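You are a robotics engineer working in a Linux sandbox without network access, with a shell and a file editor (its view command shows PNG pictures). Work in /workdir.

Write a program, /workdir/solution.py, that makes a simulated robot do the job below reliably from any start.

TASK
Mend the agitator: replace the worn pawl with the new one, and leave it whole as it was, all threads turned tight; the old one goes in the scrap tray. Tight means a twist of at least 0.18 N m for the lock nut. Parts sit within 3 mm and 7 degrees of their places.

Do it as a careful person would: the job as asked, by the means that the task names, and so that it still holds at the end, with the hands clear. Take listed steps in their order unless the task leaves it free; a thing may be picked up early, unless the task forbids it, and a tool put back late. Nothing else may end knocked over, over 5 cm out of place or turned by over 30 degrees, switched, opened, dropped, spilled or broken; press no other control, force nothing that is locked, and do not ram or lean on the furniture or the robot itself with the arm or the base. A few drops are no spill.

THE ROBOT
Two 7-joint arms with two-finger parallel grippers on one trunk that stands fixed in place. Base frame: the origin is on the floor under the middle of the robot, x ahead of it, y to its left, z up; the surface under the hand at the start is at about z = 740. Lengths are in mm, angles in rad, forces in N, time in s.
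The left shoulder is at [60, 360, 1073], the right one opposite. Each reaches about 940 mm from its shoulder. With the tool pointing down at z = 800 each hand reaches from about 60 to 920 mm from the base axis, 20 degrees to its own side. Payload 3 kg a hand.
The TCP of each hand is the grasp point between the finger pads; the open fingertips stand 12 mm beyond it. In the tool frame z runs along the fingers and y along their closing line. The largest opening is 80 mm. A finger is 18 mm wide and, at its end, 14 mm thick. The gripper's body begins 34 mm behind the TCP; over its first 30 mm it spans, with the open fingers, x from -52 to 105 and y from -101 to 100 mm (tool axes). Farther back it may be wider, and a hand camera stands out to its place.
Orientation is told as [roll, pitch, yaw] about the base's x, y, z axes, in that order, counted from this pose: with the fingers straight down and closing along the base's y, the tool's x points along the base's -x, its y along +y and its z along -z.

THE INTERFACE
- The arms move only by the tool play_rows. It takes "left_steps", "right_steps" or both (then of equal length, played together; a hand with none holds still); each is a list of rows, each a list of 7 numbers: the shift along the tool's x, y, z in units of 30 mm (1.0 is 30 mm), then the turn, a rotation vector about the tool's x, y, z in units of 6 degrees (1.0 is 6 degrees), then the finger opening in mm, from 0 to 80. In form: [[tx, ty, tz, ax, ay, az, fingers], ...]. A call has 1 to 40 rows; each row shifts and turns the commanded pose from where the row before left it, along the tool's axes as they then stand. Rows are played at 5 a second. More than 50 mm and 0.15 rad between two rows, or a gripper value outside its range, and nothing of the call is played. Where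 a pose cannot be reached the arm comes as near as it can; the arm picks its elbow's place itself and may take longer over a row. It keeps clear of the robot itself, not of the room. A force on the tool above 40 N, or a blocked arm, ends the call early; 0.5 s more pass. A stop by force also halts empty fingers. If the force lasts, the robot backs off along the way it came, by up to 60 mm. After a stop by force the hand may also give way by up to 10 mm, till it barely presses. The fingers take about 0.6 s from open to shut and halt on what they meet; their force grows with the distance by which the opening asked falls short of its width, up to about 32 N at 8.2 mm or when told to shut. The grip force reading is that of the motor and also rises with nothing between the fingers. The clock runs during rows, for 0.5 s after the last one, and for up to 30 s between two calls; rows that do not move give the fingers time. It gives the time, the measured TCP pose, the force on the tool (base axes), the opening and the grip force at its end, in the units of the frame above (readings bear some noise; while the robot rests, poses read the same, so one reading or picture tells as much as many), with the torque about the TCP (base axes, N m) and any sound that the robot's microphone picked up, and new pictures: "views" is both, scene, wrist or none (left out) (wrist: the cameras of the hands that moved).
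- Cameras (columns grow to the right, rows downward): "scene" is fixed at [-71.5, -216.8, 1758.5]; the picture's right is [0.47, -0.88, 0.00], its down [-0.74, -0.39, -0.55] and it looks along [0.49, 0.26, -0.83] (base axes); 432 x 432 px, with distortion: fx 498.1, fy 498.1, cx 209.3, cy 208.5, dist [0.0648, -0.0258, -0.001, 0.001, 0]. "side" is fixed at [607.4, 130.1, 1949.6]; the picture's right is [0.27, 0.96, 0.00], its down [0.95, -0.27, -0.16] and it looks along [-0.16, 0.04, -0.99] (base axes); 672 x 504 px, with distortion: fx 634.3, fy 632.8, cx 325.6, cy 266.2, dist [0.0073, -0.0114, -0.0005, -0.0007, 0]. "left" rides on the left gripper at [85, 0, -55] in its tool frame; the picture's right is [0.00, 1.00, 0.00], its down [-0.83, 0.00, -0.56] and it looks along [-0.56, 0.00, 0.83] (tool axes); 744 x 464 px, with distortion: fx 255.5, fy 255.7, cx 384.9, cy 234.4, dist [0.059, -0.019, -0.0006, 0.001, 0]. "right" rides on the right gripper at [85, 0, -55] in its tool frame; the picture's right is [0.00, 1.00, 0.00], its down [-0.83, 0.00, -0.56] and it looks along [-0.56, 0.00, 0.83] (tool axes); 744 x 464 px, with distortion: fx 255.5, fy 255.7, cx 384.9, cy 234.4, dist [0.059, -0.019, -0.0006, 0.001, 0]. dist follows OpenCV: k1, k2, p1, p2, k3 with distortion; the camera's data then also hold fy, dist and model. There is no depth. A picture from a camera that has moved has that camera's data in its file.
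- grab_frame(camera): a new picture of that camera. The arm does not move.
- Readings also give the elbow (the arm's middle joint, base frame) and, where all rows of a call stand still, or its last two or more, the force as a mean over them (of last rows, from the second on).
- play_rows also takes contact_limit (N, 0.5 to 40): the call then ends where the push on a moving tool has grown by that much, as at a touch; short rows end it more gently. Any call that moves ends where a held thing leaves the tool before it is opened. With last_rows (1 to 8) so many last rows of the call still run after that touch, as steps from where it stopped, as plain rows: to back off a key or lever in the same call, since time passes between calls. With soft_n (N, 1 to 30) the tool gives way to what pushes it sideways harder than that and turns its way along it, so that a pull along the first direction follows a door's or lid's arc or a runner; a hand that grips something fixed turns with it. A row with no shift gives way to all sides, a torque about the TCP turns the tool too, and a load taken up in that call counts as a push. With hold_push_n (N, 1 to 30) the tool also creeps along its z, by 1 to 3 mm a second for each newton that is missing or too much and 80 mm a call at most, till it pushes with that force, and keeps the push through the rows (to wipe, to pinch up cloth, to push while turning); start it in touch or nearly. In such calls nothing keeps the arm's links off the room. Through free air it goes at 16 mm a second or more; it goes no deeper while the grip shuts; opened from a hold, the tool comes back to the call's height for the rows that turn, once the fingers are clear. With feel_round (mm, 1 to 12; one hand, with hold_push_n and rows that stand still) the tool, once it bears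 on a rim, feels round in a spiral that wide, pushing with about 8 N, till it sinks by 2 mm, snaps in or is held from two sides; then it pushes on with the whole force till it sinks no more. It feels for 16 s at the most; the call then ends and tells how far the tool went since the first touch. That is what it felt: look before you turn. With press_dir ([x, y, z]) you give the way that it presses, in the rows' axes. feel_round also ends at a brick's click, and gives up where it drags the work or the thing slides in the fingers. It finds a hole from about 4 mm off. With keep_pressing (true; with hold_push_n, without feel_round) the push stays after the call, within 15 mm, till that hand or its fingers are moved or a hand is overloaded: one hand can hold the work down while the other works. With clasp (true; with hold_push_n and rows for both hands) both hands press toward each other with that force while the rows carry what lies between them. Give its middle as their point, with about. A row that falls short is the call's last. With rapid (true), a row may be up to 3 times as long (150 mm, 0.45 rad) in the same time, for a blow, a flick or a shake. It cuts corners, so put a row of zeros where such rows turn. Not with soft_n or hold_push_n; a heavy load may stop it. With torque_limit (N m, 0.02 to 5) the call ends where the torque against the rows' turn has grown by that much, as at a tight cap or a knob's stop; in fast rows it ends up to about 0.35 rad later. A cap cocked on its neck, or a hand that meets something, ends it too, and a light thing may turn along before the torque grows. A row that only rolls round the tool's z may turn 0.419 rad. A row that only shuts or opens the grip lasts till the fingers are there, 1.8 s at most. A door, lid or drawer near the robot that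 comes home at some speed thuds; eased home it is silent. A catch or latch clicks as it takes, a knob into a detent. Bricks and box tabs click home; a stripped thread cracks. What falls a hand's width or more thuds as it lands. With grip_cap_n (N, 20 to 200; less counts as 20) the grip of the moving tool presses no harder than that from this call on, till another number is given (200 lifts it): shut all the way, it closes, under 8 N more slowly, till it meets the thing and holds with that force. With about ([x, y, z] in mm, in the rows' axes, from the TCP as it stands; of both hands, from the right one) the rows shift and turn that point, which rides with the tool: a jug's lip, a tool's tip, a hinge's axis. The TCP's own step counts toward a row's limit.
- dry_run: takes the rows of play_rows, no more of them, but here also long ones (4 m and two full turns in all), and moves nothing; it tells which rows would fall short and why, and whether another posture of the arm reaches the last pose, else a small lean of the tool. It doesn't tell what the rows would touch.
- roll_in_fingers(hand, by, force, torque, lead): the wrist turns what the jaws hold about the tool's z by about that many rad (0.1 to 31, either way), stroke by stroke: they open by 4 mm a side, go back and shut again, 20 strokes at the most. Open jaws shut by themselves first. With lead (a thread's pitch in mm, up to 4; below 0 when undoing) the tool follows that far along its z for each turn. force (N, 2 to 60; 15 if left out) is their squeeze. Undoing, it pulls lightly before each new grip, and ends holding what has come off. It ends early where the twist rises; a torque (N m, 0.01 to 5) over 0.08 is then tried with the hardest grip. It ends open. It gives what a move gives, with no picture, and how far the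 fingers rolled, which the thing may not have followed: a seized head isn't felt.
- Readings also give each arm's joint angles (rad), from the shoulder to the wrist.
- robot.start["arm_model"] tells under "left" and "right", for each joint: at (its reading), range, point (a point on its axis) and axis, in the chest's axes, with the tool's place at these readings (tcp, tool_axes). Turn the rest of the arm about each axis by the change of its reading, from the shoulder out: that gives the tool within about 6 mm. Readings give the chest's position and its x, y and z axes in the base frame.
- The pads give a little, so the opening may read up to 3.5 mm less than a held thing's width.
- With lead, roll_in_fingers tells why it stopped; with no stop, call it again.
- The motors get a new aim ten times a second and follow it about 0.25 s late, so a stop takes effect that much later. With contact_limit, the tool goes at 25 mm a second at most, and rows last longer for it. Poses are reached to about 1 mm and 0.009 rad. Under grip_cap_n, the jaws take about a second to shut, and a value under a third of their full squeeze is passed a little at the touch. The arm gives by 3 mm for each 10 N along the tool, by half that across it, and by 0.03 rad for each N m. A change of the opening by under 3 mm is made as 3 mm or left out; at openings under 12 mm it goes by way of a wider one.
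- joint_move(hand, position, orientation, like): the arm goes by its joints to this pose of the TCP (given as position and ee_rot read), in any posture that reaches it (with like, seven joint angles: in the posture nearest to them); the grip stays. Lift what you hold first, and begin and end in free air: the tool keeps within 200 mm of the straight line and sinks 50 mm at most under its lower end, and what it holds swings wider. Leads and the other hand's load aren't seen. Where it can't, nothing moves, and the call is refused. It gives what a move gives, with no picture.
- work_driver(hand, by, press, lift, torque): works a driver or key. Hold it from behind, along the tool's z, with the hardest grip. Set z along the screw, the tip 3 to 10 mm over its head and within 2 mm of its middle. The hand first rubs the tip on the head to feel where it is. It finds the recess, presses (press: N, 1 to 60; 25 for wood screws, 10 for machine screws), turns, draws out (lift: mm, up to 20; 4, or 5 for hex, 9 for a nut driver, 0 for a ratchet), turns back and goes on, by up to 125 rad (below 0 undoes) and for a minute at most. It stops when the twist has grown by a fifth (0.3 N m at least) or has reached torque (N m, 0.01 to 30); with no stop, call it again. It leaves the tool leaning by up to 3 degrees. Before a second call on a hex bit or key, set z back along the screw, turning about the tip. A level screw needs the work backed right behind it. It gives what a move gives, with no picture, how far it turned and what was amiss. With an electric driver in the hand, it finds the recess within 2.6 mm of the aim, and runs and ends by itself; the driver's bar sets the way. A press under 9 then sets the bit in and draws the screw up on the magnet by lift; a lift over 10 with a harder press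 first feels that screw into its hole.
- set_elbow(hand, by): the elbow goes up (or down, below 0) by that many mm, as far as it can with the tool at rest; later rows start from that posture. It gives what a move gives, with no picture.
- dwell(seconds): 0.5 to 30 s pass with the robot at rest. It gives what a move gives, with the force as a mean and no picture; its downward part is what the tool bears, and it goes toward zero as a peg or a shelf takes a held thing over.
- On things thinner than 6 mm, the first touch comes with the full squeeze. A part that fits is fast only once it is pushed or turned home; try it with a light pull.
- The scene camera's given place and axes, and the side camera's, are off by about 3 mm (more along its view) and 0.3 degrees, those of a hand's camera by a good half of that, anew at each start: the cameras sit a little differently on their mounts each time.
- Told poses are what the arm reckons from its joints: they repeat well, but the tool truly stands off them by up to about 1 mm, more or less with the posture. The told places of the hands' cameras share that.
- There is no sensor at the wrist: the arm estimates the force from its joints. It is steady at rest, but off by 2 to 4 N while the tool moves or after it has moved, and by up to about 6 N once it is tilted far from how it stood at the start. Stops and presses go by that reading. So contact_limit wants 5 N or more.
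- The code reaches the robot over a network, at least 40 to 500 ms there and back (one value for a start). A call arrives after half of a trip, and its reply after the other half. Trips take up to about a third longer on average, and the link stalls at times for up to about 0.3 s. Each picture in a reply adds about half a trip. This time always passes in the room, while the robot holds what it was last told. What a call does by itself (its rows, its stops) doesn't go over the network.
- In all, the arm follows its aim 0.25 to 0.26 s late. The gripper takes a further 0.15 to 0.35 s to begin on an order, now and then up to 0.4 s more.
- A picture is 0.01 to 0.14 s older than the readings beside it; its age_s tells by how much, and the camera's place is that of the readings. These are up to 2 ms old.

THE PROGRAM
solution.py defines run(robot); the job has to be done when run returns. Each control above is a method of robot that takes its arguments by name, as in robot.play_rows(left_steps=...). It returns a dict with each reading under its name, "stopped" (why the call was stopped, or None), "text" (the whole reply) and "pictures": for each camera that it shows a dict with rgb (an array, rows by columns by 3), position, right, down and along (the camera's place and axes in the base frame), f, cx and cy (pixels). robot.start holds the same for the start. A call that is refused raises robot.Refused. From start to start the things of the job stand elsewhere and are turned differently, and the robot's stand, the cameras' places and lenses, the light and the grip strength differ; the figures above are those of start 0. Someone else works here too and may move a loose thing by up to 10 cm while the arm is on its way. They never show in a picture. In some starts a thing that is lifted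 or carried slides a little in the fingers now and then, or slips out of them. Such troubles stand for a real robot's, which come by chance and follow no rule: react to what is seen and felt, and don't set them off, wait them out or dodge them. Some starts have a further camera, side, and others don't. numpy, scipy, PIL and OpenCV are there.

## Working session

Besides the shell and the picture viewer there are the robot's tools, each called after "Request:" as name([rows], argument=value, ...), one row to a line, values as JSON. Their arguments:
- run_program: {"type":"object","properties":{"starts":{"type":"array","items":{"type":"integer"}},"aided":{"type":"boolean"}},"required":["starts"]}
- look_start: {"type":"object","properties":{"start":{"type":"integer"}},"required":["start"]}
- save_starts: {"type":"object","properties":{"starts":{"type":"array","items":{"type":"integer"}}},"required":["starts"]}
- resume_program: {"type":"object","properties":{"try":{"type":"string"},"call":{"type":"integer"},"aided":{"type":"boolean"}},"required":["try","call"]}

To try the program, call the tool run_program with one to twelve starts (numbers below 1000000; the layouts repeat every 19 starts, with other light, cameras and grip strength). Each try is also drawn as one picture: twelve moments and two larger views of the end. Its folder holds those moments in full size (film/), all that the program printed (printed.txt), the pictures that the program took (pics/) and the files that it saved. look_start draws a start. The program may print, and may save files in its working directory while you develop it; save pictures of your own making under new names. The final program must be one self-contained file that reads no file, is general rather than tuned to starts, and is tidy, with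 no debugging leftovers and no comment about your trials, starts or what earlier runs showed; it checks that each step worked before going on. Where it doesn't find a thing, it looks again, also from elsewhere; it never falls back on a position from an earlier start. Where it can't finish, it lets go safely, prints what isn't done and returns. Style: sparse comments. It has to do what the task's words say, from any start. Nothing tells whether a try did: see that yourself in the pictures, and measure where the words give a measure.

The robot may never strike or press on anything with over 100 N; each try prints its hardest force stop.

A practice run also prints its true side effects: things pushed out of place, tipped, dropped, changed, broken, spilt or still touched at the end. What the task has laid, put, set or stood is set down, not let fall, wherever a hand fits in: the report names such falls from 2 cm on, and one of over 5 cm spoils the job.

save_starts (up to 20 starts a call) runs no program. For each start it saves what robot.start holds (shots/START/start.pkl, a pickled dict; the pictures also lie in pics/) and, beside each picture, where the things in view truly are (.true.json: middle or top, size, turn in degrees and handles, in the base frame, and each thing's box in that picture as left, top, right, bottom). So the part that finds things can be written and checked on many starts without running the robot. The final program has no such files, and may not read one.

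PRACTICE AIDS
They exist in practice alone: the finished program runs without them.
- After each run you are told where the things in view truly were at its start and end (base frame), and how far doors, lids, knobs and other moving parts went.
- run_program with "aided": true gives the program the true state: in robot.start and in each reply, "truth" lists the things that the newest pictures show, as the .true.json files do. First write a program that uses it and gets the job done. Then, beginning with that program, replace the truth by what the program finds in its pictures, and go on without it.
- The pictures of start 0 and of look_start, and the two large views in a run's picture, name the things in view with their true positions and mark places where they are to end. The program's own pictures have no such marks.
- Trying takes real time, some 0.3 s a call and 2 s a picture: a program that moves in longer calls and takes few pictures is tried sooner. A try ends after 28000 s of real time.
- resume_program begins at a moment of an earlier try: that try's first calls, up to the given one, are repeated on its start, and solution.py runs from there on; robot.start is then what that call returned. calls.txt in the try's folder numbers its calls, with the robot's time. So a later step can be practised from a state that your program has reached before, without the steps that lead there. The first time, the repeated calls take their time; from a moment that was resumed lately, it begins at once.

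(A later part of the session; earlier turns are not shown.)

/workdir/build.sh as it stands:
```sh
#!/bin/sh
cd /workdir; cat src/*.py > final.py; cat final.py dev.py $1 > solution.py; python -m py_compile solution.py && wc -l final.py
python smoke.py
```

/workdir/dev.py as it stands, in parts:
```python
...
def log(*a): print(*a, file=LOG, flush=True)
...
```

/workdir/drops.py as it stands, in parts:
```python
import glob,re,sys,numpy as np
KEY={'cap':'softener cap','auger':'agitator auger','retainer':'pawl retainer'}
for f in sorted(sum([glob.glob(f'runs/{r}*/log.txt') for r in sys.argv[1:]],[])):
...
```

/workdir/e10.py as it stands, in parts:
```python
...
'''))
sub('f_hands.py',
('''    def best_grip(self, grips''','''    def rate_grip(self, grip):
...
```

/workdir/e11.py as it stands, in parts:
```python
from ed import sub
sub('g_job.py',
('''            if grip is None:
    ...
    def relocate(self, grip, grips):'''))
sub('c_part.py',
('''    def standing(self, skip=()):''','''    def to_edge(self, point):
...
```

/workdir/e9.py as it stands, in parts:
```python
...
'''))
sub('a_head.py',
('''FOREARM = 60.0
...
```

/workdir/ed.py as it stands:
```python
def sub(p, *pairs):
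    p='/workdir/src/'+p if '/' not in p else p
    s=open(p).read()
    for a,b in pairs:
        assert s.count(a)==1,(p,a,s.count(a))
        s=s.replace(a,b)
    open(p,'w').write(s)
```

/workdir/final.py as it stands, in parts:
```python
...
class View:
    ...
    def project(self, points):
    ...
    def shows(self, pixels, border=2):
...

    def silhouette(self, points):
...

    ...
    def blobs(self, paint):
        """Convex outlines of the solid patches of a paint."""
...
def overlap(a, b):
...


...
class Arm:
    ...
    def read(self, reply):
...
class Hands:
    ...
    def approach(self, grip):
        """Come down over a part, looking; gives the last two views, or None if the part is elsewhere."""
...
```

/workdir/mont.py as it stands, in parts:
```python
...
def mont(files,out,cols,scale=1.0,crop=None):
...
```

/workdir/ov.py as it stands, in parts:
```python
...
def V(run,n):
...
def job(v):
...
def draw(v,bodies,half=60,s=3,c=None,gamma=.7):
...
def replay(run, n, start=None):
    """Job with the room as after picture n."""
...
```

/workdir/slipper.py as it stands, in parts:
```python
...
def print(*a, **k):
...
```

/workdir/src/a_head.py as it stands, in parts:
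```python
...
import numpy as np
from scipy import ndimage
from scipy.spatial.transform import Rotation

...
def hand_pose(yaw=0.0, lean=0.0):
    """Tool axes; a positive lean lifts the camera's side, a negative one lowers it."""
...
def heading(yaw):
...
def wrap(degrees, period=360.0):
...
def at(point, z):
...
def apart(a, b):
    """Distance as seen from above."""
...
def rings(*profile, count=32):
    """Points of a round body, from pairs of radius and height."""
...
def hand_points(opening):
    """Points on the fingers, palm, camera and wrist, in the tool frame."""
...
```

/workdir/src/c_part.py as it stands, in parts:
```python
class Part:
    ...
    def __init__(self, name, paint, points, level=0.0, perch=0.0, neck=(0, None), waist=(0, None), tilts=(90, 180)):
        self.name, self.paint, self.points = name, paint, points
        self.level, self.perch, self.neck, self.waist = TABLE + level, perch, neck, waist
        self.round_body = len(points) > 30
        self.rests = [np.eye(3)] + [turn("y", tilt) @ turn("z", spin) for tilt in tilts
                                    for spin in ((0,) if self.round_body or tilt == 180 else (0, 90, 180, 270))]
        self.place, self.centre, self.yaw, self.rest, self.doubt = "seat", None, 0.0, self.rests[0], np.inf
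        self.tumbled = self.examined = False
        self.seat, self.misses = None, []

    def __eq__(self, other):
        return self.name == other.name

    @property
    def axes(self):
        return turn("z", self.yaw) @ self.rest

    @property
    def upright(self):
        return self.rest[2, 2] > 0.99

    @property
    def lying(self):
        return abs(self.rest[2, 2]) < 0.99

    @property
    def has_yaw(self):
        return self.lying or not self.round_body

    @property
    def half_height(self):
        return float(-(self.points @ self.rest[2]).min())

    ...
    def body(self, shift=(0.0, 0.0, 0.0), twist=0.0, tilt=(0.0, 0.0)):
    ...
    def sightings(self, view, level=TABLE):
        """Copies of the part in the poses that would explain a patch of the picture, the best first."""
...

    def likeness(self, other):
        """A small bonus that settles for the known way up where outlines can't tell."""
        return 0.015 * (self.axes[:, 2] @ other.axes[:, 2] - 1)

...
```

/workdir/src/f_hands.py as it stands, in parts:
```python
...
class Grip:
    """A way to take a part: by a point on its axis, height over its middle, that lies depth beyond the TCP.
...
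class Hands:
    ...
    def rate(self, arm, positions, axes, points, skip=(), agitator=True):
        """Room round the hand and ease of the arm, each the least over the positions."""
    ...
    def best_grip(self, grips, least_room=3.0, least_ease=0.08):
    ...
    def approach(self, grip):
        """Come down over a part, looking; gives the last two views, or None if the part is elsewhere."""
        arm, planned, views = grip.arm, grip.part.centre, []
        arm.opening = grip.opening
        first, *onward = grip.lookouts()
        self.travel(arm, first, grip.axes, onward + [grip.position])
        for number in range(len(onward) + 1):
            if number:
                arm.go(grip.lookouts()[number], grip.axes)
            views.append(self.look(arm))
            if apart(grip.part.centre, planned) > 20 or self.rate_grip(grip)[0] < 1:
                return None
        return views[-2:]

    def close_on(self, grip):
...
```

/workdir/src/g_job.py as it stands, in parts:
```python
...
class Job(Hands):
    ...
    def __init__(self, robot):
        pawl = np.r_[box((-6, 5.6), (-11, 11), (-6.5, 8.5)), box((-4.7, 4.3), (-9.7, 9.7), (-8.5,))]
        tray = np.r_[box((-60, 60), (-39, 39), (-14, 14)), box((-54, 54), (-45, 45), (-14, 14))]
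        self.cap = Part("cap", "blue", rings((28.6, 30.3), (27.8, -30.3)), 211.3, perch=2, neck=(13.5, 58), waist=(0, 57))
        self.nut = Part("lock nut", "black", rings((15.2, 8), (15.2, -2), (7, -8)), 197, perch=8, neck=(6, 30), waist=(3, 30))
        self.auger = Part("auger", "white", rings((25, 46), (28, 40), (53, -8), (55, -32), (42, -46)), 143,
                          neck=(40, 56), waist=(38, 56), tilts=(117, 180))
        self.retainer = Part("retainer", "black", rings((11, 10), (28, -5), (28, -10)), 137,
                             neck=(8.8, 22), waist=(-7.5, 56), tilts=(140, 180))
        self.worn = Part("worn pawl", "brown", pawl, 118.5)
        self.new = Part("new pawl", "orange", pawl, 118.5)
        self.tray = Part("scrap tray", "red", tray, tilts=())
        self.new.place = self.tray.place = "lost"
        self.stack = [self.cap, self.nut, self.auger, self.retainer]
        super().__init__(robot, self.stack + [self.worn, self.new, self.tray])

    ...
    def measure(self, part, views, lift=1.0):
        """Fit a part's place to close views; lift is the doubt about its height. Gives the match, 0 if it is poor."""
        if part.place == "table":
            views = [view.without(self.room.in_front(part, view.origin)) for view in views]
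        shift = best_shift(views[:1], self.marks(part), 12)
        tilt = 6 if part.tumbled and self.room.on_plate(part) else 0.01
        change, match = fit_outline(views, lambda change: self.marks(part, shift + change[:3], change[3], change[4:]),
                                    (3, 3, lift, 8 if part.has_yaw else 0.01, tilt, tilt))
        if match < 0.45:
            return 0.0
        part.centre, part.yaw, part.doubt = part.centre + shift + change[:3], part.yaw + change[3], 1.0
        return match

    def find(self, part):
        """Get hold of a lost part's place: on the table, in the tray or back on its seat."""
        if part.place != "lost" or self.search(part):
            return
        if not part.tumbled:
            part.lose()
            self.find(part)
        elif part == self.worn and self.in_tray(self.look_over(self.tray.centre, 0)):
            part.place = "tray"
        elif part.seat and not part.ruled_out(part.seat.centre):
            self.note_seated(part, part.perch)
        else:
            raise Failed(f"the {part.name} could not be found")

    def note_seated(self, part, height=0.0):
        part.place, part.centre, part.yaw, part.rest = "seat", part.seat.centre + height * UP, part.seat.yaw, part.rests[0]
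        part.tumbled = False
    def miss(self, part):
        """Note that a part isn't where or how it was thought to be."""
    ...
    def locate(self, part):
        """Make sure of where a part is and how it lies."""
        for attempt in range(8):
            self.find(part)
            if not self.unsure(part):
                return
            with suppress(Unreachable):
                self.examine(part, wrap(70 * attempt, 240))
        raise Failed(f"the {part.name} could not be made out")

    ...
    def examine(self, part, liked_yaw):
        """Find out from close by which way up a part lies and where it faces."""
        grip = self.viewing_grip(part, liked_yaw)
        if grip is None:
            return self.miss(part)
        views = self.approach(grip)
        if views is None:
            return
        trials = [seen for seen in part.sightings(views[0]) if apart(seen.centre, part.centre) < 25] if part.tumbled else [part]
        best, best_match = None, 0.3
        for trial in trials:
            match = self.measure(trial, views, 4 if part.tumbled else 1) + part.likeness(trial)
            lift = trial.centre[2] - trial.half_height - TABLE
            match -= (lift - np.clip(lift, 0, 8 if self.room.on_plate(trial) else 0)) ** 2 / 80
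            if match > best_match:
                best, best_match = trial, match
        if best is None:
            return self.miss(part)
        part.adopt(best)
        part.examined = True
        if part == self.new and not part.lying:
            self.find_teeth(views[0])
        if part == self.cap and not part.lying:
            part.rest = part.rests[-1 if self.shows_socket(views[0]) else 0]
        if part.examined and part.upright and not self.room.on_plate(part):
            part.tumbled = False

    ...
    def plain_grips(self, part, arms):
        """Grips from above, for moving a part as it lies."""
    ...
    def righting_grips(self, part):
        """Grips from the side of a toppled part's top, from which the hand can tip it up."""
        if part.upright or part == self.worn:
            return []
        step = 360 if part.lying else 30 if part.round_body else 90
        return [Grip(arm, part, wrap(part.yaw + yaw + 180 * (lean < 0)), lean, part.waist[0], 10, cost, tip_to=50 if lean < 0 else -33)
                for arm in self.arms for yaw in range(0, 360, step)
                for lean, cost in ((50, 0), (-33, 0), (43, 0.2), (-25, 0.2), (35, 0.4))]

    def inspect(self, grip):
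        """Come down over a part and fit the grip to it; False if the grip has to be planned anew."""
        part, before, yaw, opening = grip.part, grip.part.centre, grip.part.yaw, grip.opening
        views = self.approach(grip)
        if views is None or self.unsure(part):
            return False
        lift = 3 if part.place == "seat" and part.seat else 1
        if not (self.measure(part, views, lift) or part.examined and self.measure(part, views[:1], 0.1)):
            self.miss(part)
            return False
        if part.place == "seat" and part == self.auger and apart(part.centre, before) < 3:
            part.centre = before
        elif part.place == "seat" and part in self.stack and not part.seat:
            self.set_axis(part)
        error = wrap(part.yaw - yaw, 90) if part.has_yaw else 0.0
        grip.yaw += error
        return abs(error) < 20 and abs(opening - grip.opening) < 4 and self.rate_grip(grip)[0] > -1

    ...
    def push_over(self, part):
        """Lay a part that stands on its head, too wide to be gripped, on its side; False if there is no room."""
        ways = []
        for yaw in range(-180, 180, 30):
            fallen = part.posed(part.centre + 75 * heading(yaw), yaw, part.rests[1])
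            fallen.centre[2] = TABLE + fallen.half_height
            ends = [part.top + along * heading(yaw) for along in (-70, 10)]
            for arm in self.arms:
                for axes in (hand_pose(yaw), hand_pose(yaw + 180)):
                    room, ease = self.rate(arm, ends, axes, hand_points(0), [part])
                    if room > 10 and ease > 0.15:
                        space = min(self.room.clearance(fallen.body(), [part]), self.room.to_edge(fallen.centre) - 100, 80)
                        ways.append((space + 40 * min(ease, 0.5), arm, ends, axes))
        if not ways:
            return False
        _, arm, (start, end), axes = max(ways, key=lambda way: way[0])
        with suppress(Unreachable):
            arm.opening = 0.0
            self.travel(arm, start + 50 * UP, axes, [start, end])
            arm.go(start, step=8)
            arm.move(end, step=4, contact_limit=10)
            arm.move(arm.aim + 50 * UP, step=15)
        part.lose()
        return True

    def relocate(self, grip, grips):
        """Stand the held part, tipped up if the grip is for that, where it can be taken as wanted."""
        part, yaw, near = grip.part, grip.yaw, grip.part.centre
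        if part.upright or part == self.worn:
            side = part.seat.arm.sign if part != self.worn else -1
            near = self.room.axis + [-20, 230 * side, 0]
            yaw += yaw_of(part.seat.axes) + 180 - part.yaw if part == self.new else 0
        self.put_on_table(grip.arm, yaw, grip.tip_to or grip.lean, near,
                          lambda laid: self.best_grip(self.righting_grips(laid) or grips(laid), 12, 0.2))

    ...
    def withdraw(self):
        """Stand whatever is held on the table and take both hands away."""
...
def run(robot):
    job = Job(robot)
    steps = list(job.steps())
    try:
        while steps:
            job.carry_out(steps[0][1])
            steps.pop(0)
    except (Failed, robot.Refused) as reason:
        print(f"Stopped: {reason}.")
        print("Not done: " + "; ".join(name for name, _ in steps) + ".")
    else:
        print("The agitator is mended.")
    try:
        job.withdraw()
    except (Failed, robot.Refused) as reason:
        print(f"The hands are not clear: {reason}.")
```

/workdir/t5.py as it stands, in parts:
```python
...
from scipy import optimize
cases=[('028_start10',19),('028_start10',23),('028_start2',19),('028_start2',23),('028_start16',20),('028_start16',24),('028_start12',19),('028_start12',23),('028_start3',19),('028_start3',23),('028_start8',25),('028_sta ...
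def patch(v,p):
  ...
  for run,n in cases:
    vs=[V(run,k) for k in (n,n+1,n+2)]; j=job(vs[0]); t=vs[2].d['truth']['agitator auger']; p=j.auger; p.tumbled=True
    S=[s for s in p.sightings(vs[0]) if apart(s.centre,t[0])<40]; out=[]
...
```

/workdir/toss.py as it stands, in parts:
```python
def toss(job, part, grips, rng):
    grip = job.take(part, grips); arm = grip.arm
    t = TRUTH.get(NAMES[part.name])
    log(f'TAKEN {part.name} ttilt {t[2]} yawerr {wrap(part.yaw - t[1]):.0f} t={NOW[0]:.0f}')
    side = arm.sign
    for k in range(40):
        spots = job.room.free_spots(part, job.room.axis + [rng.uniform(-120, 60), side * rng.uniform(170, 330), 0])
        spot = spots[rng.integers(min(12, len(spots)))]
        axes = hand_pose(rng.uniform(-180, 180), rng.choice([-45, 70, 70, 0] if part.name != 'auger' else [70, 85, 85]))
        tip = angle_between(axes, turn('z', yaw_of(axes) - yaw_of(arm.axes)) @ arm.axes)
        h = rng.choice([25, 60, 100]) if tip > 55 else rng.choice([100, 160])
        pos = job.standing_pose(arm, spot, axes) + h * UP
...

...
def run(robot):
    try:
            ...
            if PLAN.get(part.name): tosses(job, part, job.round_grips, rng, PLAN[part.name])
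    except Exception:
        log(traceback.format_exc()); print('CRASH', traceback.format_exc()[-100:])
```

View /workdir/v/a.png

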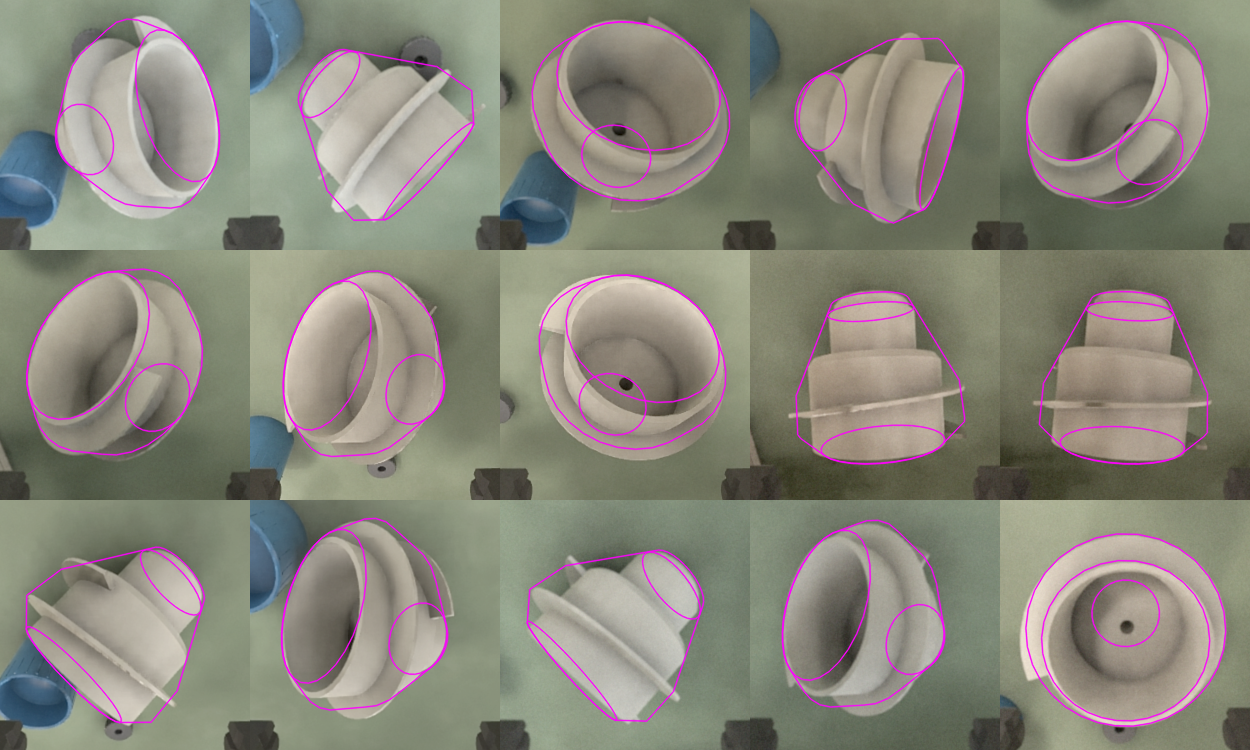

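```bash
cd /workdir && cat > e12.py <<'E'
from ed import sub
sub('a_head.py',('from scipy import ndimage\n','from scipy import ndimage, optimize\n'))
sub('c_part.py',
('''    @property
    def upright(self):
        return self.rest[2, 2] > 0.99

    @property
    def lying(self):
        return abs(self.rest[2, 2]) < 0.99
''','''    @property
    def tilt(self):
        return float(np.degrees(np.arccos(self.rest[2, 2])))

    @property
    def upright(self):
        return self.tilt < 1

    @property
    def lying(self):
        return 1 < self.tilt < 179
'''),
('''    def likeness(self, other):''','''    def fit_patches(self, views):
        """Fit the part to its patches in the views that show all of it; gives their overlap."""
        pairs = [(view, max(view.blobs(self.paint), key=lambda outline: overlap(outline, view.silhouette(self.body()))))
                 for view in views if view.shows(view.project(self.body()), 6).all() and view.blobs(self.paint)]
        if not pairs:
            return 0.0
        fit = optimize.minimize(
            lambda change: -np.mean([overlap(outline, view.silhouette(self.body(at(change, 0), change[2]))) for view, outline in pairs]),
            np.zeros(3), method="Nelder-Mead", options={"initial_simplex": np.r_[[[0, 0, 0]], np.diag([6, 6, 15])], "xatol": 0.3})
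        if -fit.fun < 0.87:
            return 0.0
        self.centre, self.yaw, self.doubt = self.centre + at(fit.x, 0), self.yaw + fit.x[2], 3.0
        return -fit.fun

    def likeness(self, other):'''))
sub('f_hands.py',
('''gives the last two views, or None''','''gives the views, or None'''),
('''        return views[-2:]
''','''        return views if grip.part.tumbled and grip.part.radius > 45 else views[-2:]
'''))
sub('g_job.py',
('tilts=(117, 180))','tilts=(120, 41, 180))'),
('''        if part.place == "table":
            views = [view''','''        if part == self.auger and part.tumbled:
            return part.fit_patches(views)
        if part.place == "table":
            views = [view'''),
('''        step = 360 if part.lying else 30 if part.round_body else 90
        return [Grip(arm, part, wrap(part.yaw + yaw + 180 * (lean < 0)), lean, part.waist[0], 10, cost, tip_to=50 if lean < 0 else -33)
''','''        step = 360 if part.lying else 30 if part.round_body else 90
        tip = 45 if part == self.retainer and not part.lying else part.tilt
        return [Grip(arm, part, wrap(part.yaw + yaw + 180 * (lean < 0)), lean, part.waist[0], 10, cost,
                     tip_to=np.clip(lean - np.sign(lean) * tip, -33, 50))
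'''),
('''grip.tip_to or grip.lean, near,''','''grip.lean if grip.tip_to is None else grip.tip_to, near,'''),
('''        if not (self.measure(part, views, lift) or part.examined and self.measure(part, views[:1], 0.1)):''',
'''        if not (self.measure(part, views, lift) or part.examined and (self.measure(part, views[:1], 0.1) or part == self.auger)):'''))
E
python e12.py && ./build.sh && cat > exam.py <<'E'
from ov import *
ims=[]
for a in sys.argv[1:]:
    run,n,name=a.split(':'); n=int(n); run=run.replace('_','_start'); vs=[V(run,k) for k in (n-2,n-1,n)]; j=job(vs[2]); p=getattr(j,name); p.tumbled=True; p.place='table'
    if name!='auger': vs=vs[1:]
    t=vs[-1].d['truth'][{'auger':'agitator auger','retainer':'pawl retainer','nut':'lock nut','cap':'softener cap','new':'new pawl','worn':'worn pawl'}[name]]
    out=[]
    for s in p.sightings(vs[0]):
        if apart(s.centre,t[0])<40: m=j.measure(s,vs,4); out.append((round(m,2),round(s.tilt),(s.centre-t[0]).round().tolist(),s))
    out.sort(key=lambda x:-x[0]); print(a,'t',t[2],[o[:3] for o in out])
    for v in vs[-2:]: ims.append(draw(v,[o[3].body() for o in out[:1]],half=125,s=1,c=np.array(t[0],float)) if out else draw(v,[np.array(t[0])+rings((3,0))],half=125,s=1))
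mont(ims,'v/a.png',6,1)
E
python exam.py 028_12:42:auger 028_12:46:auger 028_10:21:auger 028_8:103:retainer 028_8:107:retainer 028_12:110:retainer; cat > t6.py <<'E'
from ov import *
j=replay('028_start0',21,0); p=j.auger; p.place='table'; p.rest=p.rests[-1]; p.centre=np.array([379.4,454.6,786]); p.tumbled=True
print(j.best_grip(j.righting_grips(p)),j.best_grip(j.plain_grips(p,j.arms)))
for yaw in range(-180,180,60):
    ends = [p.top + along * heading(yaw) for along in (-70, 10)]
    print(yaw,np.round([j.rate(j.left,ends,hand_pose(yaw+k),hand_points(0),[p]) for k in (0,180)],2).tolist())
E
python t6.py; grep -A12 'TOSS auger' runs/028_start0/log.txt | tail -1 | cut -c1-100;  grep -B8 GAVEUP runs/028_start0/log.txt | cut -c1-150
```

```text
1675 final.py
smoke ok, first call joint_move
028_12:42:auger t 41 [(np.float64(0.95), 41, [0.0, -1.0, 0.0]), (0.0, 180, [-8.0, 0.0, -16.0]), (0.0, 120, [5.0, -1.0, -17.0]), (0.0, 0, [-2.0, 1.0, -16.0])]
028_12:46:auger t 41 [(np.float64(0.95), 41, [2.0, -2.0, 0.0]), (np.float64(0.88), 120, [-12.0, 6.0, -17.0]), (0.0, 180, [-7.0, -3.0, -16.0]), (0.0, 0, [-3.0, 4.0, -16.0])]
028_10:21:auger t 123 [(np.float64(0.95), 120, [-2.0, 1.0, 1.0]), (np.float64(0.89), 41, [-19.0, 6.0, 18.0]), (0.0, 0, [-4.0, 9.0, 2.0]), (0.0, 180, [-10.0, 7.0, 2.0])]
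028_8:103:retainer t 140 []
028_8:107:retainer t 140 [(0.98, 140, [1.0, 0.0, 1.0]), (0.0, 180, [-1.0, 2.0, -4.0]), (0.0, 0, [8.0, 12.0, -4.0])]
028_12:110:retainer t 140 [(0.96, 140, [0.0, 2.0, -3.0]), (0.62, 0, [-1.0, 2.0, -1.0]), (0.61, 180, [-0.0, 2.0, -8.0])]
None None
-180 [[64.0, 0.08], [64.0, 0.08]]
-120 [[64.0, 0.08], [64.0, 0.08]]
-60 [[64.0, 0.08], [64.0, 0.08]]
0 [[65.4, -1.0], [65.4, -1.0]]
60 [[64.43, -1.0], [64.43, -1.0]]
120 [[51.4, 0.08], [51.4, 0.1]]
    pic 18 
  #105 337s l play [460.  453.1 875.3] y-0 l20 w79.6 F[-0.8 -1.5  1.9] q[-0.4  0.1  0.2  2.4 -0.1  0.9 -0.1] {'views': 'wrist'} 
    pic 20 
  #106 338s l play [400.7 453.  875.5] y0 l20 w79.6 F[-0.6 -0.8  0.1] q[-0.4 -0.   0.1  2.6 -0.1  0.9 -0.2]  
  #107 339s l play [400.7 453.  875.5] y-0 l20 w79.6 F[-0.6 -0.7 -0.1] q[-0.4 -0.   0.1  2.6 -0.1  0.9 -0.2] {'views': 'wrist'} 
    pic 21 
* measure pics [20, 21] match 0.57 auger table [378.6 454.  786. ] yaw 90 tilt 180 ERR [-1.4 -1.   0. ] 161 ttilt 180 (0.0cpu)
* examine True tumbled True pic 21 auger table [378.6 454.  786. ] yaw 90 tilt 180 ERR [-1.4 -1.   0. ] 161 ttilt 180 (1.5cpu)
* recover DONE  ['auger'] t=339.1 (1.8cpu)
GAVEUP auger: the auger could not be gripped truth [-80.6 344.6  46. ] ttilt 180 t=339
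```

```bash
cd /workdir && awk '/pic 99 /,/pic 108 /' runs/028_start8/log.txt | grep -v '^  #' | cut -c1-150 | head -30; python - <<'E'
from ov import *
ims=[]
for run,ns in (('028_start8',(101,102,103,106,107)),('028_start16',(75,76,77,78))):
  for n in ns:
    v=V(run,n); t=v.d['truth']['pawl retainer']
    im=v.rgb[:,:,::-1].copy()
    for o in v.blobs('black'):
        if cv2.contourArea(o)>200: cv2.polylines(im,[o.astype(np.int32)],True,(0,255,255),1)
    cv2.putText(im,str(n),(6,26),0,.9,(0,255,255),2); ims.append(im)
mont(ims,'v/a.png',3,.55)
E
grep -A14 'TOSS retainer' runs/028_start16/log.txt | grep -v '^  #' | cut -c1-100
```

```text
    pic 99 
    pic 100 
    pic 101 
    pic 102 
    pic 103 
* track retainer table [989.7 695.6 750. ] yaw 8 tilt 0 ERR [299.7  35.6  -4. ] -29 ttilt 140
* search DONE True ['retainer'] t=988.0 (0.8cpu)
* miss DONE  ['retainer'] t=988.0 (0.0cpu)
* examine False tumbled True pic 103 retainer lost [989.7 695.6 750. ] yaw 8 tilt 0 ERR [299.7  35.6  -4. ] -29 ttilt 140 (0.7cpu)
    pic 104 
    pic 105 
    pic 106 
    pic 107 
* search DONE True ['retainer'] t=1010.1 (0.6cpu)
* miss DONE  ['retainer'] t=1010.1 (0.0cpu)
* examine False tumbled True pic 107 retainer lost [989.4 699.  750. ] yaw 8 tilt 0 ERR [299.4  39.   -4. ] -29 ttilt 140 (0.7cpu)
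    pic 108 
TOSS retainer h=160 tip=27 t=668
      truth pawl retainer [381.0, 469.0, 750.0] -43.0 0
    pic 64 
* track lock nut table [540.9 570.1 748. ] yaw -90 tilt 0 ERR [0.9 1.1 0. ] 4 ttilt 0
* track retainer table [380.  469.3 750. ] yaw -49 tilt 0 ERR [-1.   0.3  0. ] -6 ttilt 0
* search DONE True ['retainer'] t=678.3 (0.2cpu)
--
TOSS retainer h=100 tip=88 t=723
      truth pawl retainer [460.0, 730.0, 750.0] 153.0 180
    pic 70 
    pic 71 
```

View /workdir/v/a.png

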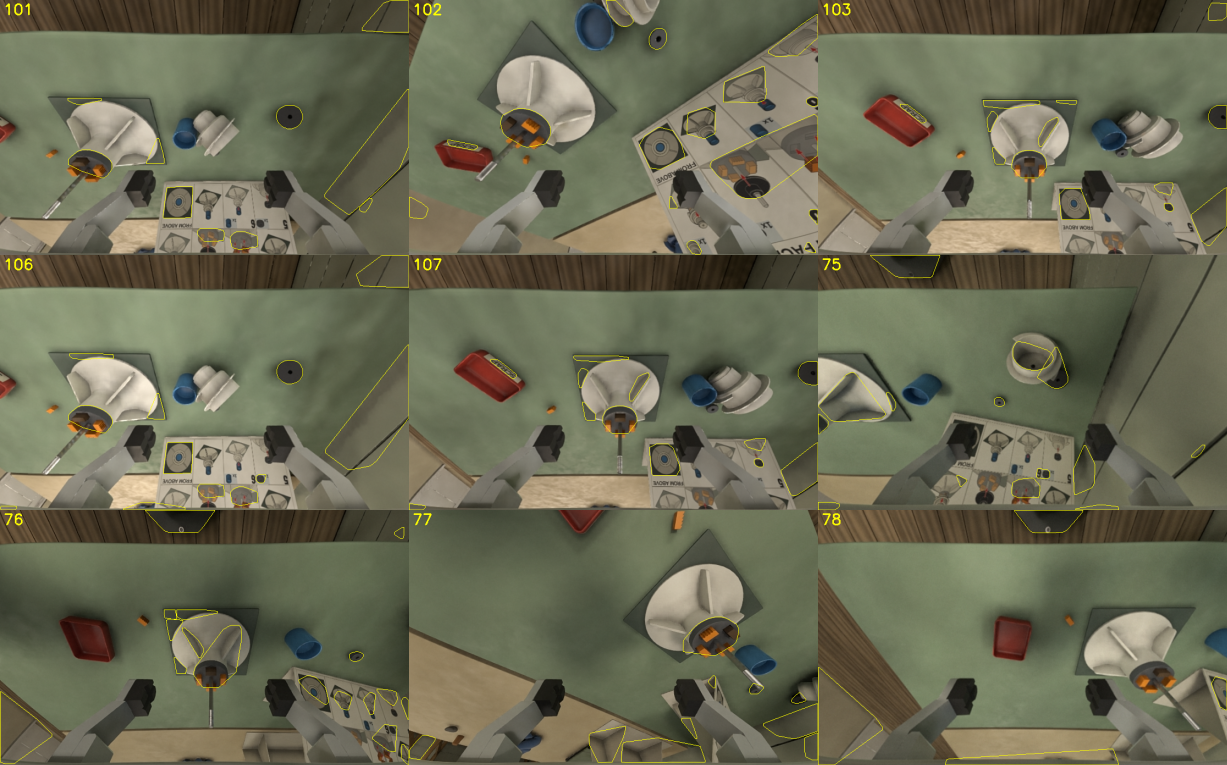

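```bash
cd /workdir && awk '/pic 83 /,/pic 99 /' runs/028_start8/log.txt | grep -v '^  #' | grep -v '^    pic' | cut -c1-140 | head -24; python - <<'E'
from ov import *
ims=[]
for n in (88,89,90,91,94,95,96,97):
    v=V('028_start8',n); j=job(v); ims.append(draw(v,[j.retainer.body()],half=100,s=1))
mont(ims,'v/a.png',8,1)
E
```

```text
* measure pics [83, 84] match 0.99 retainer table [696.2 678.4 755.1] yaw 8 tilt 140 ERR [0.2 0.4 1.1] -29 ttilt 140 (0.0cpu)
* inspect True left yaw 8 lean 0 retainer table [696.2 678.4 755.1] yaw 8 tilt 140 ERR [0.2 0.4 1.1] -29 ttilt 140 (0.2cpu)
* close_on True [-4.9 -0.  11.6] (0.0cpu)
      truth pawl retainer [690.0, 660.0, 794.0] 37.0 140
* put_on_table DONE  [] t=895.2 (1.2cpu)
* relocate DONE  [] t=895.2 (1.2cpu)
      truth pawl retainer [690.0, 660.0, 754.0] 37.0 140
* measure pics [87, 88] match 0.96 retainer table [690.6 660.6 755.3] yaw 8 tilt 140 ERR [0.6 0.6 1.3] -29 ttilt 140 (0.0cpu)
* measure pics [87, 88] match 0.45 retainer table [686.  660.3 751.1] yaw 10 tilt 180 ERR [-4.   0.3 -2.9] -27 ttilt 140 (0.0cpu)
* measure pics [87, 88] match 0.34 retainer table [690.6 660.2 750. ] yaw 10 tilt 0 ERR [ 0.6  0.2 -4. ] -27 ttilt 140 (0.0cpu)
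* examine True tumbled True pic 88 retainer table [690.6 660.6 755.3] yaw 8 tilt 140 ERR [0.6 0.6 1.3] -29 ttilt 140 (0.3cpu)
* measure pics [89, 90] match 0.35 retainer table [690.6 660.6 755.3] yaw 8 tilt 140 ERR [0.6 0.6 1.3] -29 ttilt 140 (0.0cpu)
* measure pics [89] match 0.44 retainer table [690.6 660.6 755.3] yaw 8 tilt 140 ERR [0.6 0.6 1.3] -29 ttilt 140 (0.0cpu)
* miss DONE  ['retainer'] t=916.8 (0.0cpu)
* inspect False left yaw -172 lean -25 retainer lost [690.6 660.6 755.3] yaw 8 tilt 140 ERR [0.6 0.6 1.3] -29 ttilt 140 (0.3cpu)
* search DONE True ['retainer'] t=924.7 (0.2cpu)
* measure pics [93, 94] match 1.00 retainer table [690.6 660.6 755. ] yaw 8 tilt 140 ERR [0.6 0.6 1. ] -29 ttilt 140 (0.0cpu)
* measure pics [93, 94] match 0.44 retainer table [690.2 660.5 750. ] yaw 10 tilt 180 ERR [ 0.2  0.5 -4. ] -27 ttilt 140 (0.0cpu)
* measure pics [93, 94] match 0.33 retainer table [690.7 660.3 750. ] yaw 10 tilt 0 ERR [ 0.7  0.3 -4. ] -27 ttilt 140 (0.0cpu)
* examine True tumbled True pic 94 retainer table [690.6 660.6 755. ] yaw 8 tilt 140 ERR [0.6 0.6 1. ] -29 ttilt 140 (0.3cpu)
* measure pics [95, 96] match 0.34 retainer table [690.6 660.6 755. ] yaw 8 tilt 140 ERR [0.6 0.6 1. ] -29 ttilt 140 (0.0cpu)
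* measure pics [95] match 0.42 retainer table [690.6 660.6 755. ] yaw 8 tilt 140 ERR [0.6 0.6 1. ] -29 ttilt 140 (0.0cpu)
* miss DONE  ['retainer'] t=946.4 (0.0cpu)
* inspect False left yaw -172 lean -25 retainer lost [690.6 660.6 755. ] yaw 8 tilt 140 ERR [0.6 0.6 1. ] -29 ttilt 140 (0.2cpu)
```

View /workdir/v/a.png

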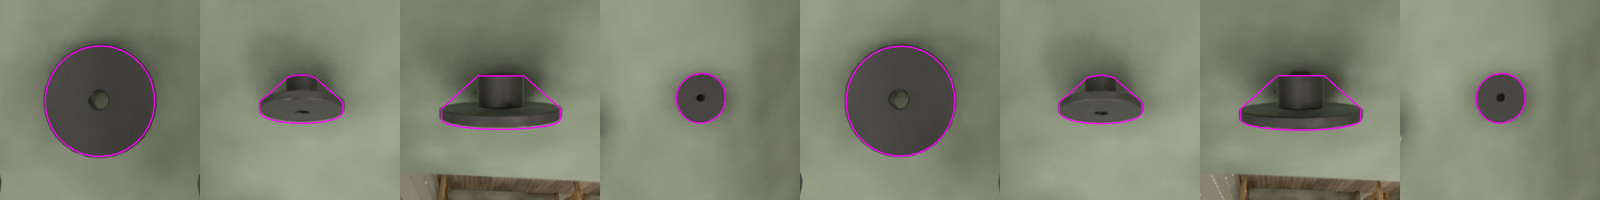

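```bash
cd /workdir && cat > e13.py <<'E'
from ed import sub
sub('c_part.py',
('''        self.seat, self.misses = None, []
''','''        self.seat, self.misses, self.second_looks = None, [], 1
'''))
sub('g_job.py',
('''(self.measure(part, views[:1], 0.1) or part == self.auger)):''','''(part.tumbled or self.measure(part, views[:1], 0.1))):'''),
('''            self.note_seated(part, part.perch)
        else:
''','''            self.note_seated(part, part.perch)
        elif part.second_looks:
            part.misses, part.second_looks = [], part.second_looks - 1
            self.find(part)
        else:
'''),
('''        if grip is None:
            return self.miss(part)
        views = self.approach(grip)
''','''        if grip is None:
            part.misses.append(part.centre)
            return self.miss(part)
        views = self.approach(grip)
'''),
('''        for attempt in range(8):
            self.find(part)''','''        for attempt in range(12):
            self.find(part)'''),
('''                for axes in (hand_pose(yaw), hand_pose(yaw + 180)):
''','''                for axes in (hand_pose(yaw + side, lean) for side in (0, 180) for lean in (0, 15)):
'''))
E
python e13.py && python - <<'E'
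s=open('toss.py').read()
s=s.replace("""        job.withdraw()
        if part.place != 'table': part.place = 'tray'
""","""        raise
""").replace("""    except Exception:
        log(traceback""","""    except Failed as e: log('END', e)
    except Exception:
        log(traceback""")
s=s.replace("h = rng.choice([25, 60, 100]) if","h = rng.choice([15, 40, 80]) if")
open('toss.py','w').write(s)
E
echo "PLAN={'auger':3,'retainer':2}; SEED=2" > plan.py; ./build.sh "toss.py plan.py"; rm -rf runs/00* runs/01*
```

```text
1679 final.py
smoke ok, first call joint_move
```

Request:
run_program(starts=[0,2,3,8,9,10,12,16], aided=true)

```text
start 0: the program ran to its end; ended at 912 s after 457 calls; force stops 0; side effects: none; picture: runs/029_start0/film.png
truly, at the start (base frame, mm): new pawl middle [352.0, -161.0, 748.0], turned -77.0 degrees; agitator auger middle [460.0, 110.0, 883.0], turned -90.0 degrees; softener cap middle [460.0, 110.0, 952.0], turned -90.0 degrees; scrap tray top [649.0, -118.0, 744.0], turned -112.0 degrees; scrap tray middle [649.0, -118.0, 754.0], turned -112.0 degrees
truly, at the end (base frame, mm): new pawl middle [352.0, -161.0, 748.0], turned -77.0 degrees; ratchet pawl middle [460.0, 136.0, 858.0], turned 90.0 degrees; agitator auger middle [317.0, 465.0, 786.0], turned 13.0 degrees; lock nut middle [480.0, 449.0, 748.0], turned -151.0 degrees; softener cap middle [480.0, 329.0, 770.0], turned -90.0 degrees; scrap tray top [649.0, -118.0, 744.0], turned -112.0 degrees; agitator base middle [460.0, 110.0, 847.0], turned -90.0 degrees; leaflet middle [740.0, 348.0, 873.0], turned -98.0 degrees

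start 2: the program ran to its end; ended at 478 s after 215 calls; force stops 0; side effects: none; picture: runs/029_start2/film.png
truly, at the start (base frame, mm): new pawl middle [460.0, 172.0, 748.0], turned -27.0 degrees; agitator auger middle [660.0, 260.0, 883.0], turned -90.0 degrees; softener cap middle [660.0, 260.0, 952.0], turned -90.0 degrees; scrap tray top [684.0, 23.0, 744.0], turned -17.0 degrees; scrap tray middle [684.0, 23.0, 754.0], turned -17.0 degrees
truly, at the end (base frame, mm): new pawl middle [460.0, 172.0, 748.0], turned -27.0 degrees; ratchet pawl middle [660.0, 234.0, 858.0], turned -90.0 degrees; ratchet pawl middle [686.0, 260.0, 858.0], turned 0.0 degrees; pawl retainer middle [660.0, 260.0, 877.0], turned -90.0 degrees; agitator auger middle [556.0, 655.0, 782.0], turned -83.0 degrees; lock nut middle [540.0, 539.0, 748.0], turned -89.0 degrees; softener cap middle [630.0, 479.0, 770.0], turned -90.0 degrees; worn pawl middle [634.0, 260.0, 858.0], turned -180.0 degrees; scrap tray top [684.0, 23.0, 744.0], turned -17.0 degrees; leaflet middle [879.0, 693.0, 873.0], turned -100.0 degrees; agitator base middle [660.0, 260.0, 847.0], turned -90.0 degrees

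start 3: the program ran to its end; ended at 469 s after 195 calls; force stops 0; side effects: none; picture: runs/029_start3/film.png
truly, at the start (base frame, mm): new pawl middle [575.0, 1.0, 748.0], turned 112.0 degrees; agitator auger middle [560.0, 160.0, 883.0], turned -90.0 degrees; softener cap middle [560.0, 160.0, 952.0], turned -90.0 degrees; scrap tray top [503.0, -96.0, 744.0], turned -84.0 degrees; scrap tray middle [503.0, -96.0, 754.0], turned -84.0 degrees
truly, at the end (base frame, mm): new pawl middle [575.0, 1.0, 748.0], turned 112.0 degrees; ratchet pawl middle [560.0, 134.0, 858.0], turned -90.0 degrees; ratchet pawl middle [586.0, 160.0, 858.0], turned 0.0 degrees; pawl retainer middle [560.0, 160.0, 877.0], turned -90.0 degrees; agitator auger middle [501.0, 571.0, 783.0], turned -32.0 degrees; lock nut middle [510.0, 510.0, 748.0], turned -120.0 degrees; softener cap middle [540.0, 389.0, 770.0], turned -90.0 degrees; scrap tray top [503.0, -96.0, 744.0], turned -84.0 degrees; leaflet middle [792.0, 557.0, 873.0], turned -103.0 degrees; agitator base middle [560.0, 160.0, 847.0], turned -90.0 degrees

start 8: the program ran to its end; ended at 792 s after 315 calls; force stops 0; side effects: none; picture: runs/029_start8/film.png
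truly, at the start (base frame, mm): new pawl middle [820.0, 2.0, 748.0], turned -148.0 degrees; agitator auger middle [760.0, 210.0, 883.0], turned -90.0 degrees; softener cap middle [760.0, 210.0, 952.0], turned -90.0 degrees; scrap tray top [706.0, -110.0, 744.0], turned -147.0 degrees
truly, at the end (base frame, mm): new pawl middle [820.0, 2.0, 748.0], turned -148.0 degrees; ratchet pawl middle [760.0, 184.0, 858.0], turned -90.0 degrees; pawl retainer middle [760.0, 210.0, 877.0], turned -90.0 degrees; agitator auger middle [812.0, 774.0, 786.0], turned -34.0 degrees; lock nut middle [808.0, 479.0, 748.0], turned -122.0 degrees; softener cap middle [719.0, 421.0, 770.0], turned -90.0 degrees; worn pawl middle [734.0, 210.0, 858.0], turned 180.0 degrees; scrap tray top [706.0, -110.0, 744.0], turned -147.0 degrees; leaflet middle [1058.0, 513.0, 873.0], turned -89.0 degrees
Trying again: the auger slipped out of the fingers.

start 9: the program ran to its end; ended at 967 s after 334 calls; force stops 0; side effects: none; picture: runs/029_start9/film.png
truly, at the start (base frame, mm): new pawl middle [525.0, -64.0, 748.0], turned 104.0 degrees; agitator auger middle [610.0, 160.0, 883.0], turned -90.0 degrees; softener cap middle [610.0, 160.0, 952.0], turned -90.0 degrees; scrap tray top [684.0, -19.0, 744.0], turned -180.0 degrees; agitator base middle [610.0, 160.0, 847.0], turned -90.0 degrees; scrap tray middle [684.0, -19.0, 754.0], turned -180.0 degrees
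truly, at the end (base frame, mm):

start 10: the program ran to its end; ended at 814 s after 478 calls; force stops 0; side effects: none; picture: runs/029_start10/film.png
truly, at the start (base frame, mm): new pawl middle [573.0, -141.0, 748.0], turned -61.0 degrees; agitator auger middle [760.0, 110.0, 883.0], turned -90.0 degrees; softener cap middle [760.0, 110.0, 952.0], turned -90.0 degrees; scrap tray top [823.0, -106.0, 744.0], turned 166.0 degrees
truly, at the end (base frame, mm): new pawl middle [573.0, -141.0, 748.0], turned -61.0 degrees; ratchet pawl middle [760.0, 84.0, 858.0], turned -90.0 degrees; ratchet pawl middle [786.0, 110.0, 858.0], turned 0.0 degrees; ratchet pawl middle [760.0, 136.0, 858.0], turned 90.0 degrees; pawl retainer middle [760.0, 110.0, 877.0], turned -90.0 degrees; agitator auger middle [823.0, 246.0, 796.0], turned -157.0 degrees; lock nut middle [631.0, 390.0, 748.0], turned -129.0 degrees; softener cap middle [715.0, 322.0, 770.0], turned -101.0 degrees; worn pawl middle [734.0, 110.0, 858.0], turned 180.0 degrees; scrap tray top [823.0, -106.0, 744.0], turned 166.0 degrees

start 12: the program ran to its end; ended at 1184 s after 609 calls; force stops 0; side effects: none; picture: runs/029_start12/film.png
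truly, at the start (base frame, mm): new pawl middle [400.0, 72.0, 748.0], turned -169.0 degrees; agitator auger middle [560.0, 110.0, 883.0], turned -90.0 degrees; softener cap middle [560.0, 110.0, 952.0], turned -90.0 degrees; scrap tray top [561.0, -195.0, 744.0], turned -99.0 degrees; scrap tray middle [561.0, -195.0, 754.0], turned -99.0 degrees; agitator base middle [560.0, 110.0, 847.0], turned -90.0 degrees
truly, at the end (base frame, mm): new pawl middle [400.0, 72.0, 748.0], turned -169.0 degrees; ratchet pawl middle [560.0, 84.0, 858.0], turned -90.0 degrees; ratchet pawl middle [586.0, 110.0, 858.0], turned 0.0 degrees; pawl retainer middle [560.0, 110.0, 877.0], turned -90.0 degrees; agitator auger middle [647.0, 576.0, 784.0], turned 32.0 degrees; lock nut middle [570.0, 449.0, 748.0], turned -61.0 degrees; softener cap middle [541.0, 330.0, 770.0], turned -90.0 degrees; worn pawl middle [534.0, 110.0, 858.0], turned -180.0 degrees; scrap tray top [561.0, -195.0, 744.0], turned -99.0 degrees

start 16: the program ran to its end; ended at 806 s after 347 calls; force stops 2, the hardest at 40 N; side effects: none; picture: runs/029_start16/film.png
truly, at the start (base frame, mm): new pawl middle [423.0, -5.0, 748.0], turned 131.0 degrees; agitator auger middle [510.0, 160.0, 883.0], turned -90.0 degrees; softener cap middle [510.0, 160.0, 952.0], turned -90.0 degrees; scrap tray top [479.0, -151.0, 744.0], turned -11.0 degrees; agitator base middle [510.0, 160.0, 847.0], turned -90.0 degrees
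truly, at the end (base frame, mm): new pawl middle [423.0, -5.0, 748.0], turned 131.0 degrees; pawl retainer middle [510.0, 160.0, 877.0], turned -90.0 degrees; agitator auger middle [431.0, 703.0, 786.0], turned 146.0 degrees; lock nut middle [510.0, 539.0, 748.0], turned -90.0 degrees; softener cap middle [480.0, 390.0, 770.0], turned -91.0 degrees; scrap tray top [479.0, -151.0, 744.0], turned -11.0 degrees; leaflet middle [743.0, 586.0, 873.0], turned -108.0 degrees
```

```bash
cd /workdir && python tossum.py 029 | cut -c1-700
```

```text
029_start0  | auger: U 120 > MISS@29(t0) 0 OK  | auger: 120 > ?@44 ?@45 0 OK  | auger: 180 180 180 180 U 180 U U 180 U 180 180 GAVEUP auger: the auger could not be gripped truth [-143.5  354.4   46. ] ttilt 180 t=912
029_start10  | auger: 120 > ?@25 0 OK  | auger: MISS@35(t117) 120 > ?@43 MISS@46(t0) ?@48 0 OK FORCE FORCE U FORCE U  | auger: notfound nogrip nogrip notfound notfound nogrip nogrip notfound GAVEUP auger: the auger could not be found truth [ 62.8 135.8  56. ] ttilt 17 t=814
029_start12  | auger: 120 > MISS@27(t121) MISS@41(t121) MISS@55(t121) notfound nogrip nogrip MISS@76(t121) notfound notfound nogrip nogrip MISS@108(t121) MISS@122(t121) notfound GAVEUP auger: the auger could not be found truth [ 87.3 466.7  44. ] ttilt 121 t=1184
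029_start16  | auger: 180 180 FORCE 180 180 180 180 FORCE 180 180 180 180 180 180 180 180 180 180 GAVEUP auger: the auger could not be gripped truth [-17.3 542.2  46. ] ttilt 180 t=806
029_start2  | auger: MISS@21(t124) 120 > 41 > 0 OK  | auger: 120 GAVEUP auger: the auger could not be gripped truth [-103.6  394.1   42. ] ttilt 117 t=478
029_start3  | auger: 120 > MISS@27(t0) MISS@31(t0) 0 OK  | auger: 120 GAVEUP auger: the auger could not be gripped truth [-58.8 410.3  43. ] ttilt 119 t=468
029_start8 slip WRONG41/0@21 nogrip ?@26 0 OK  | auger: 120 > ?@40 0 OK  | auger: 180 180 180 ?@60 180 180 180 GAVEUP auger: the auger could not be gripped truth [ 51.3 564.1  46. ] ttilt 180 t=792
029_start9  | auger: 180 180 180 180 180 180 180 180 180 180 180 180 180 180 180 180 GAVEUP auger: the auger could not be gripped truth [-55.2 463.7  46. ] ttilt 180 t=966
```

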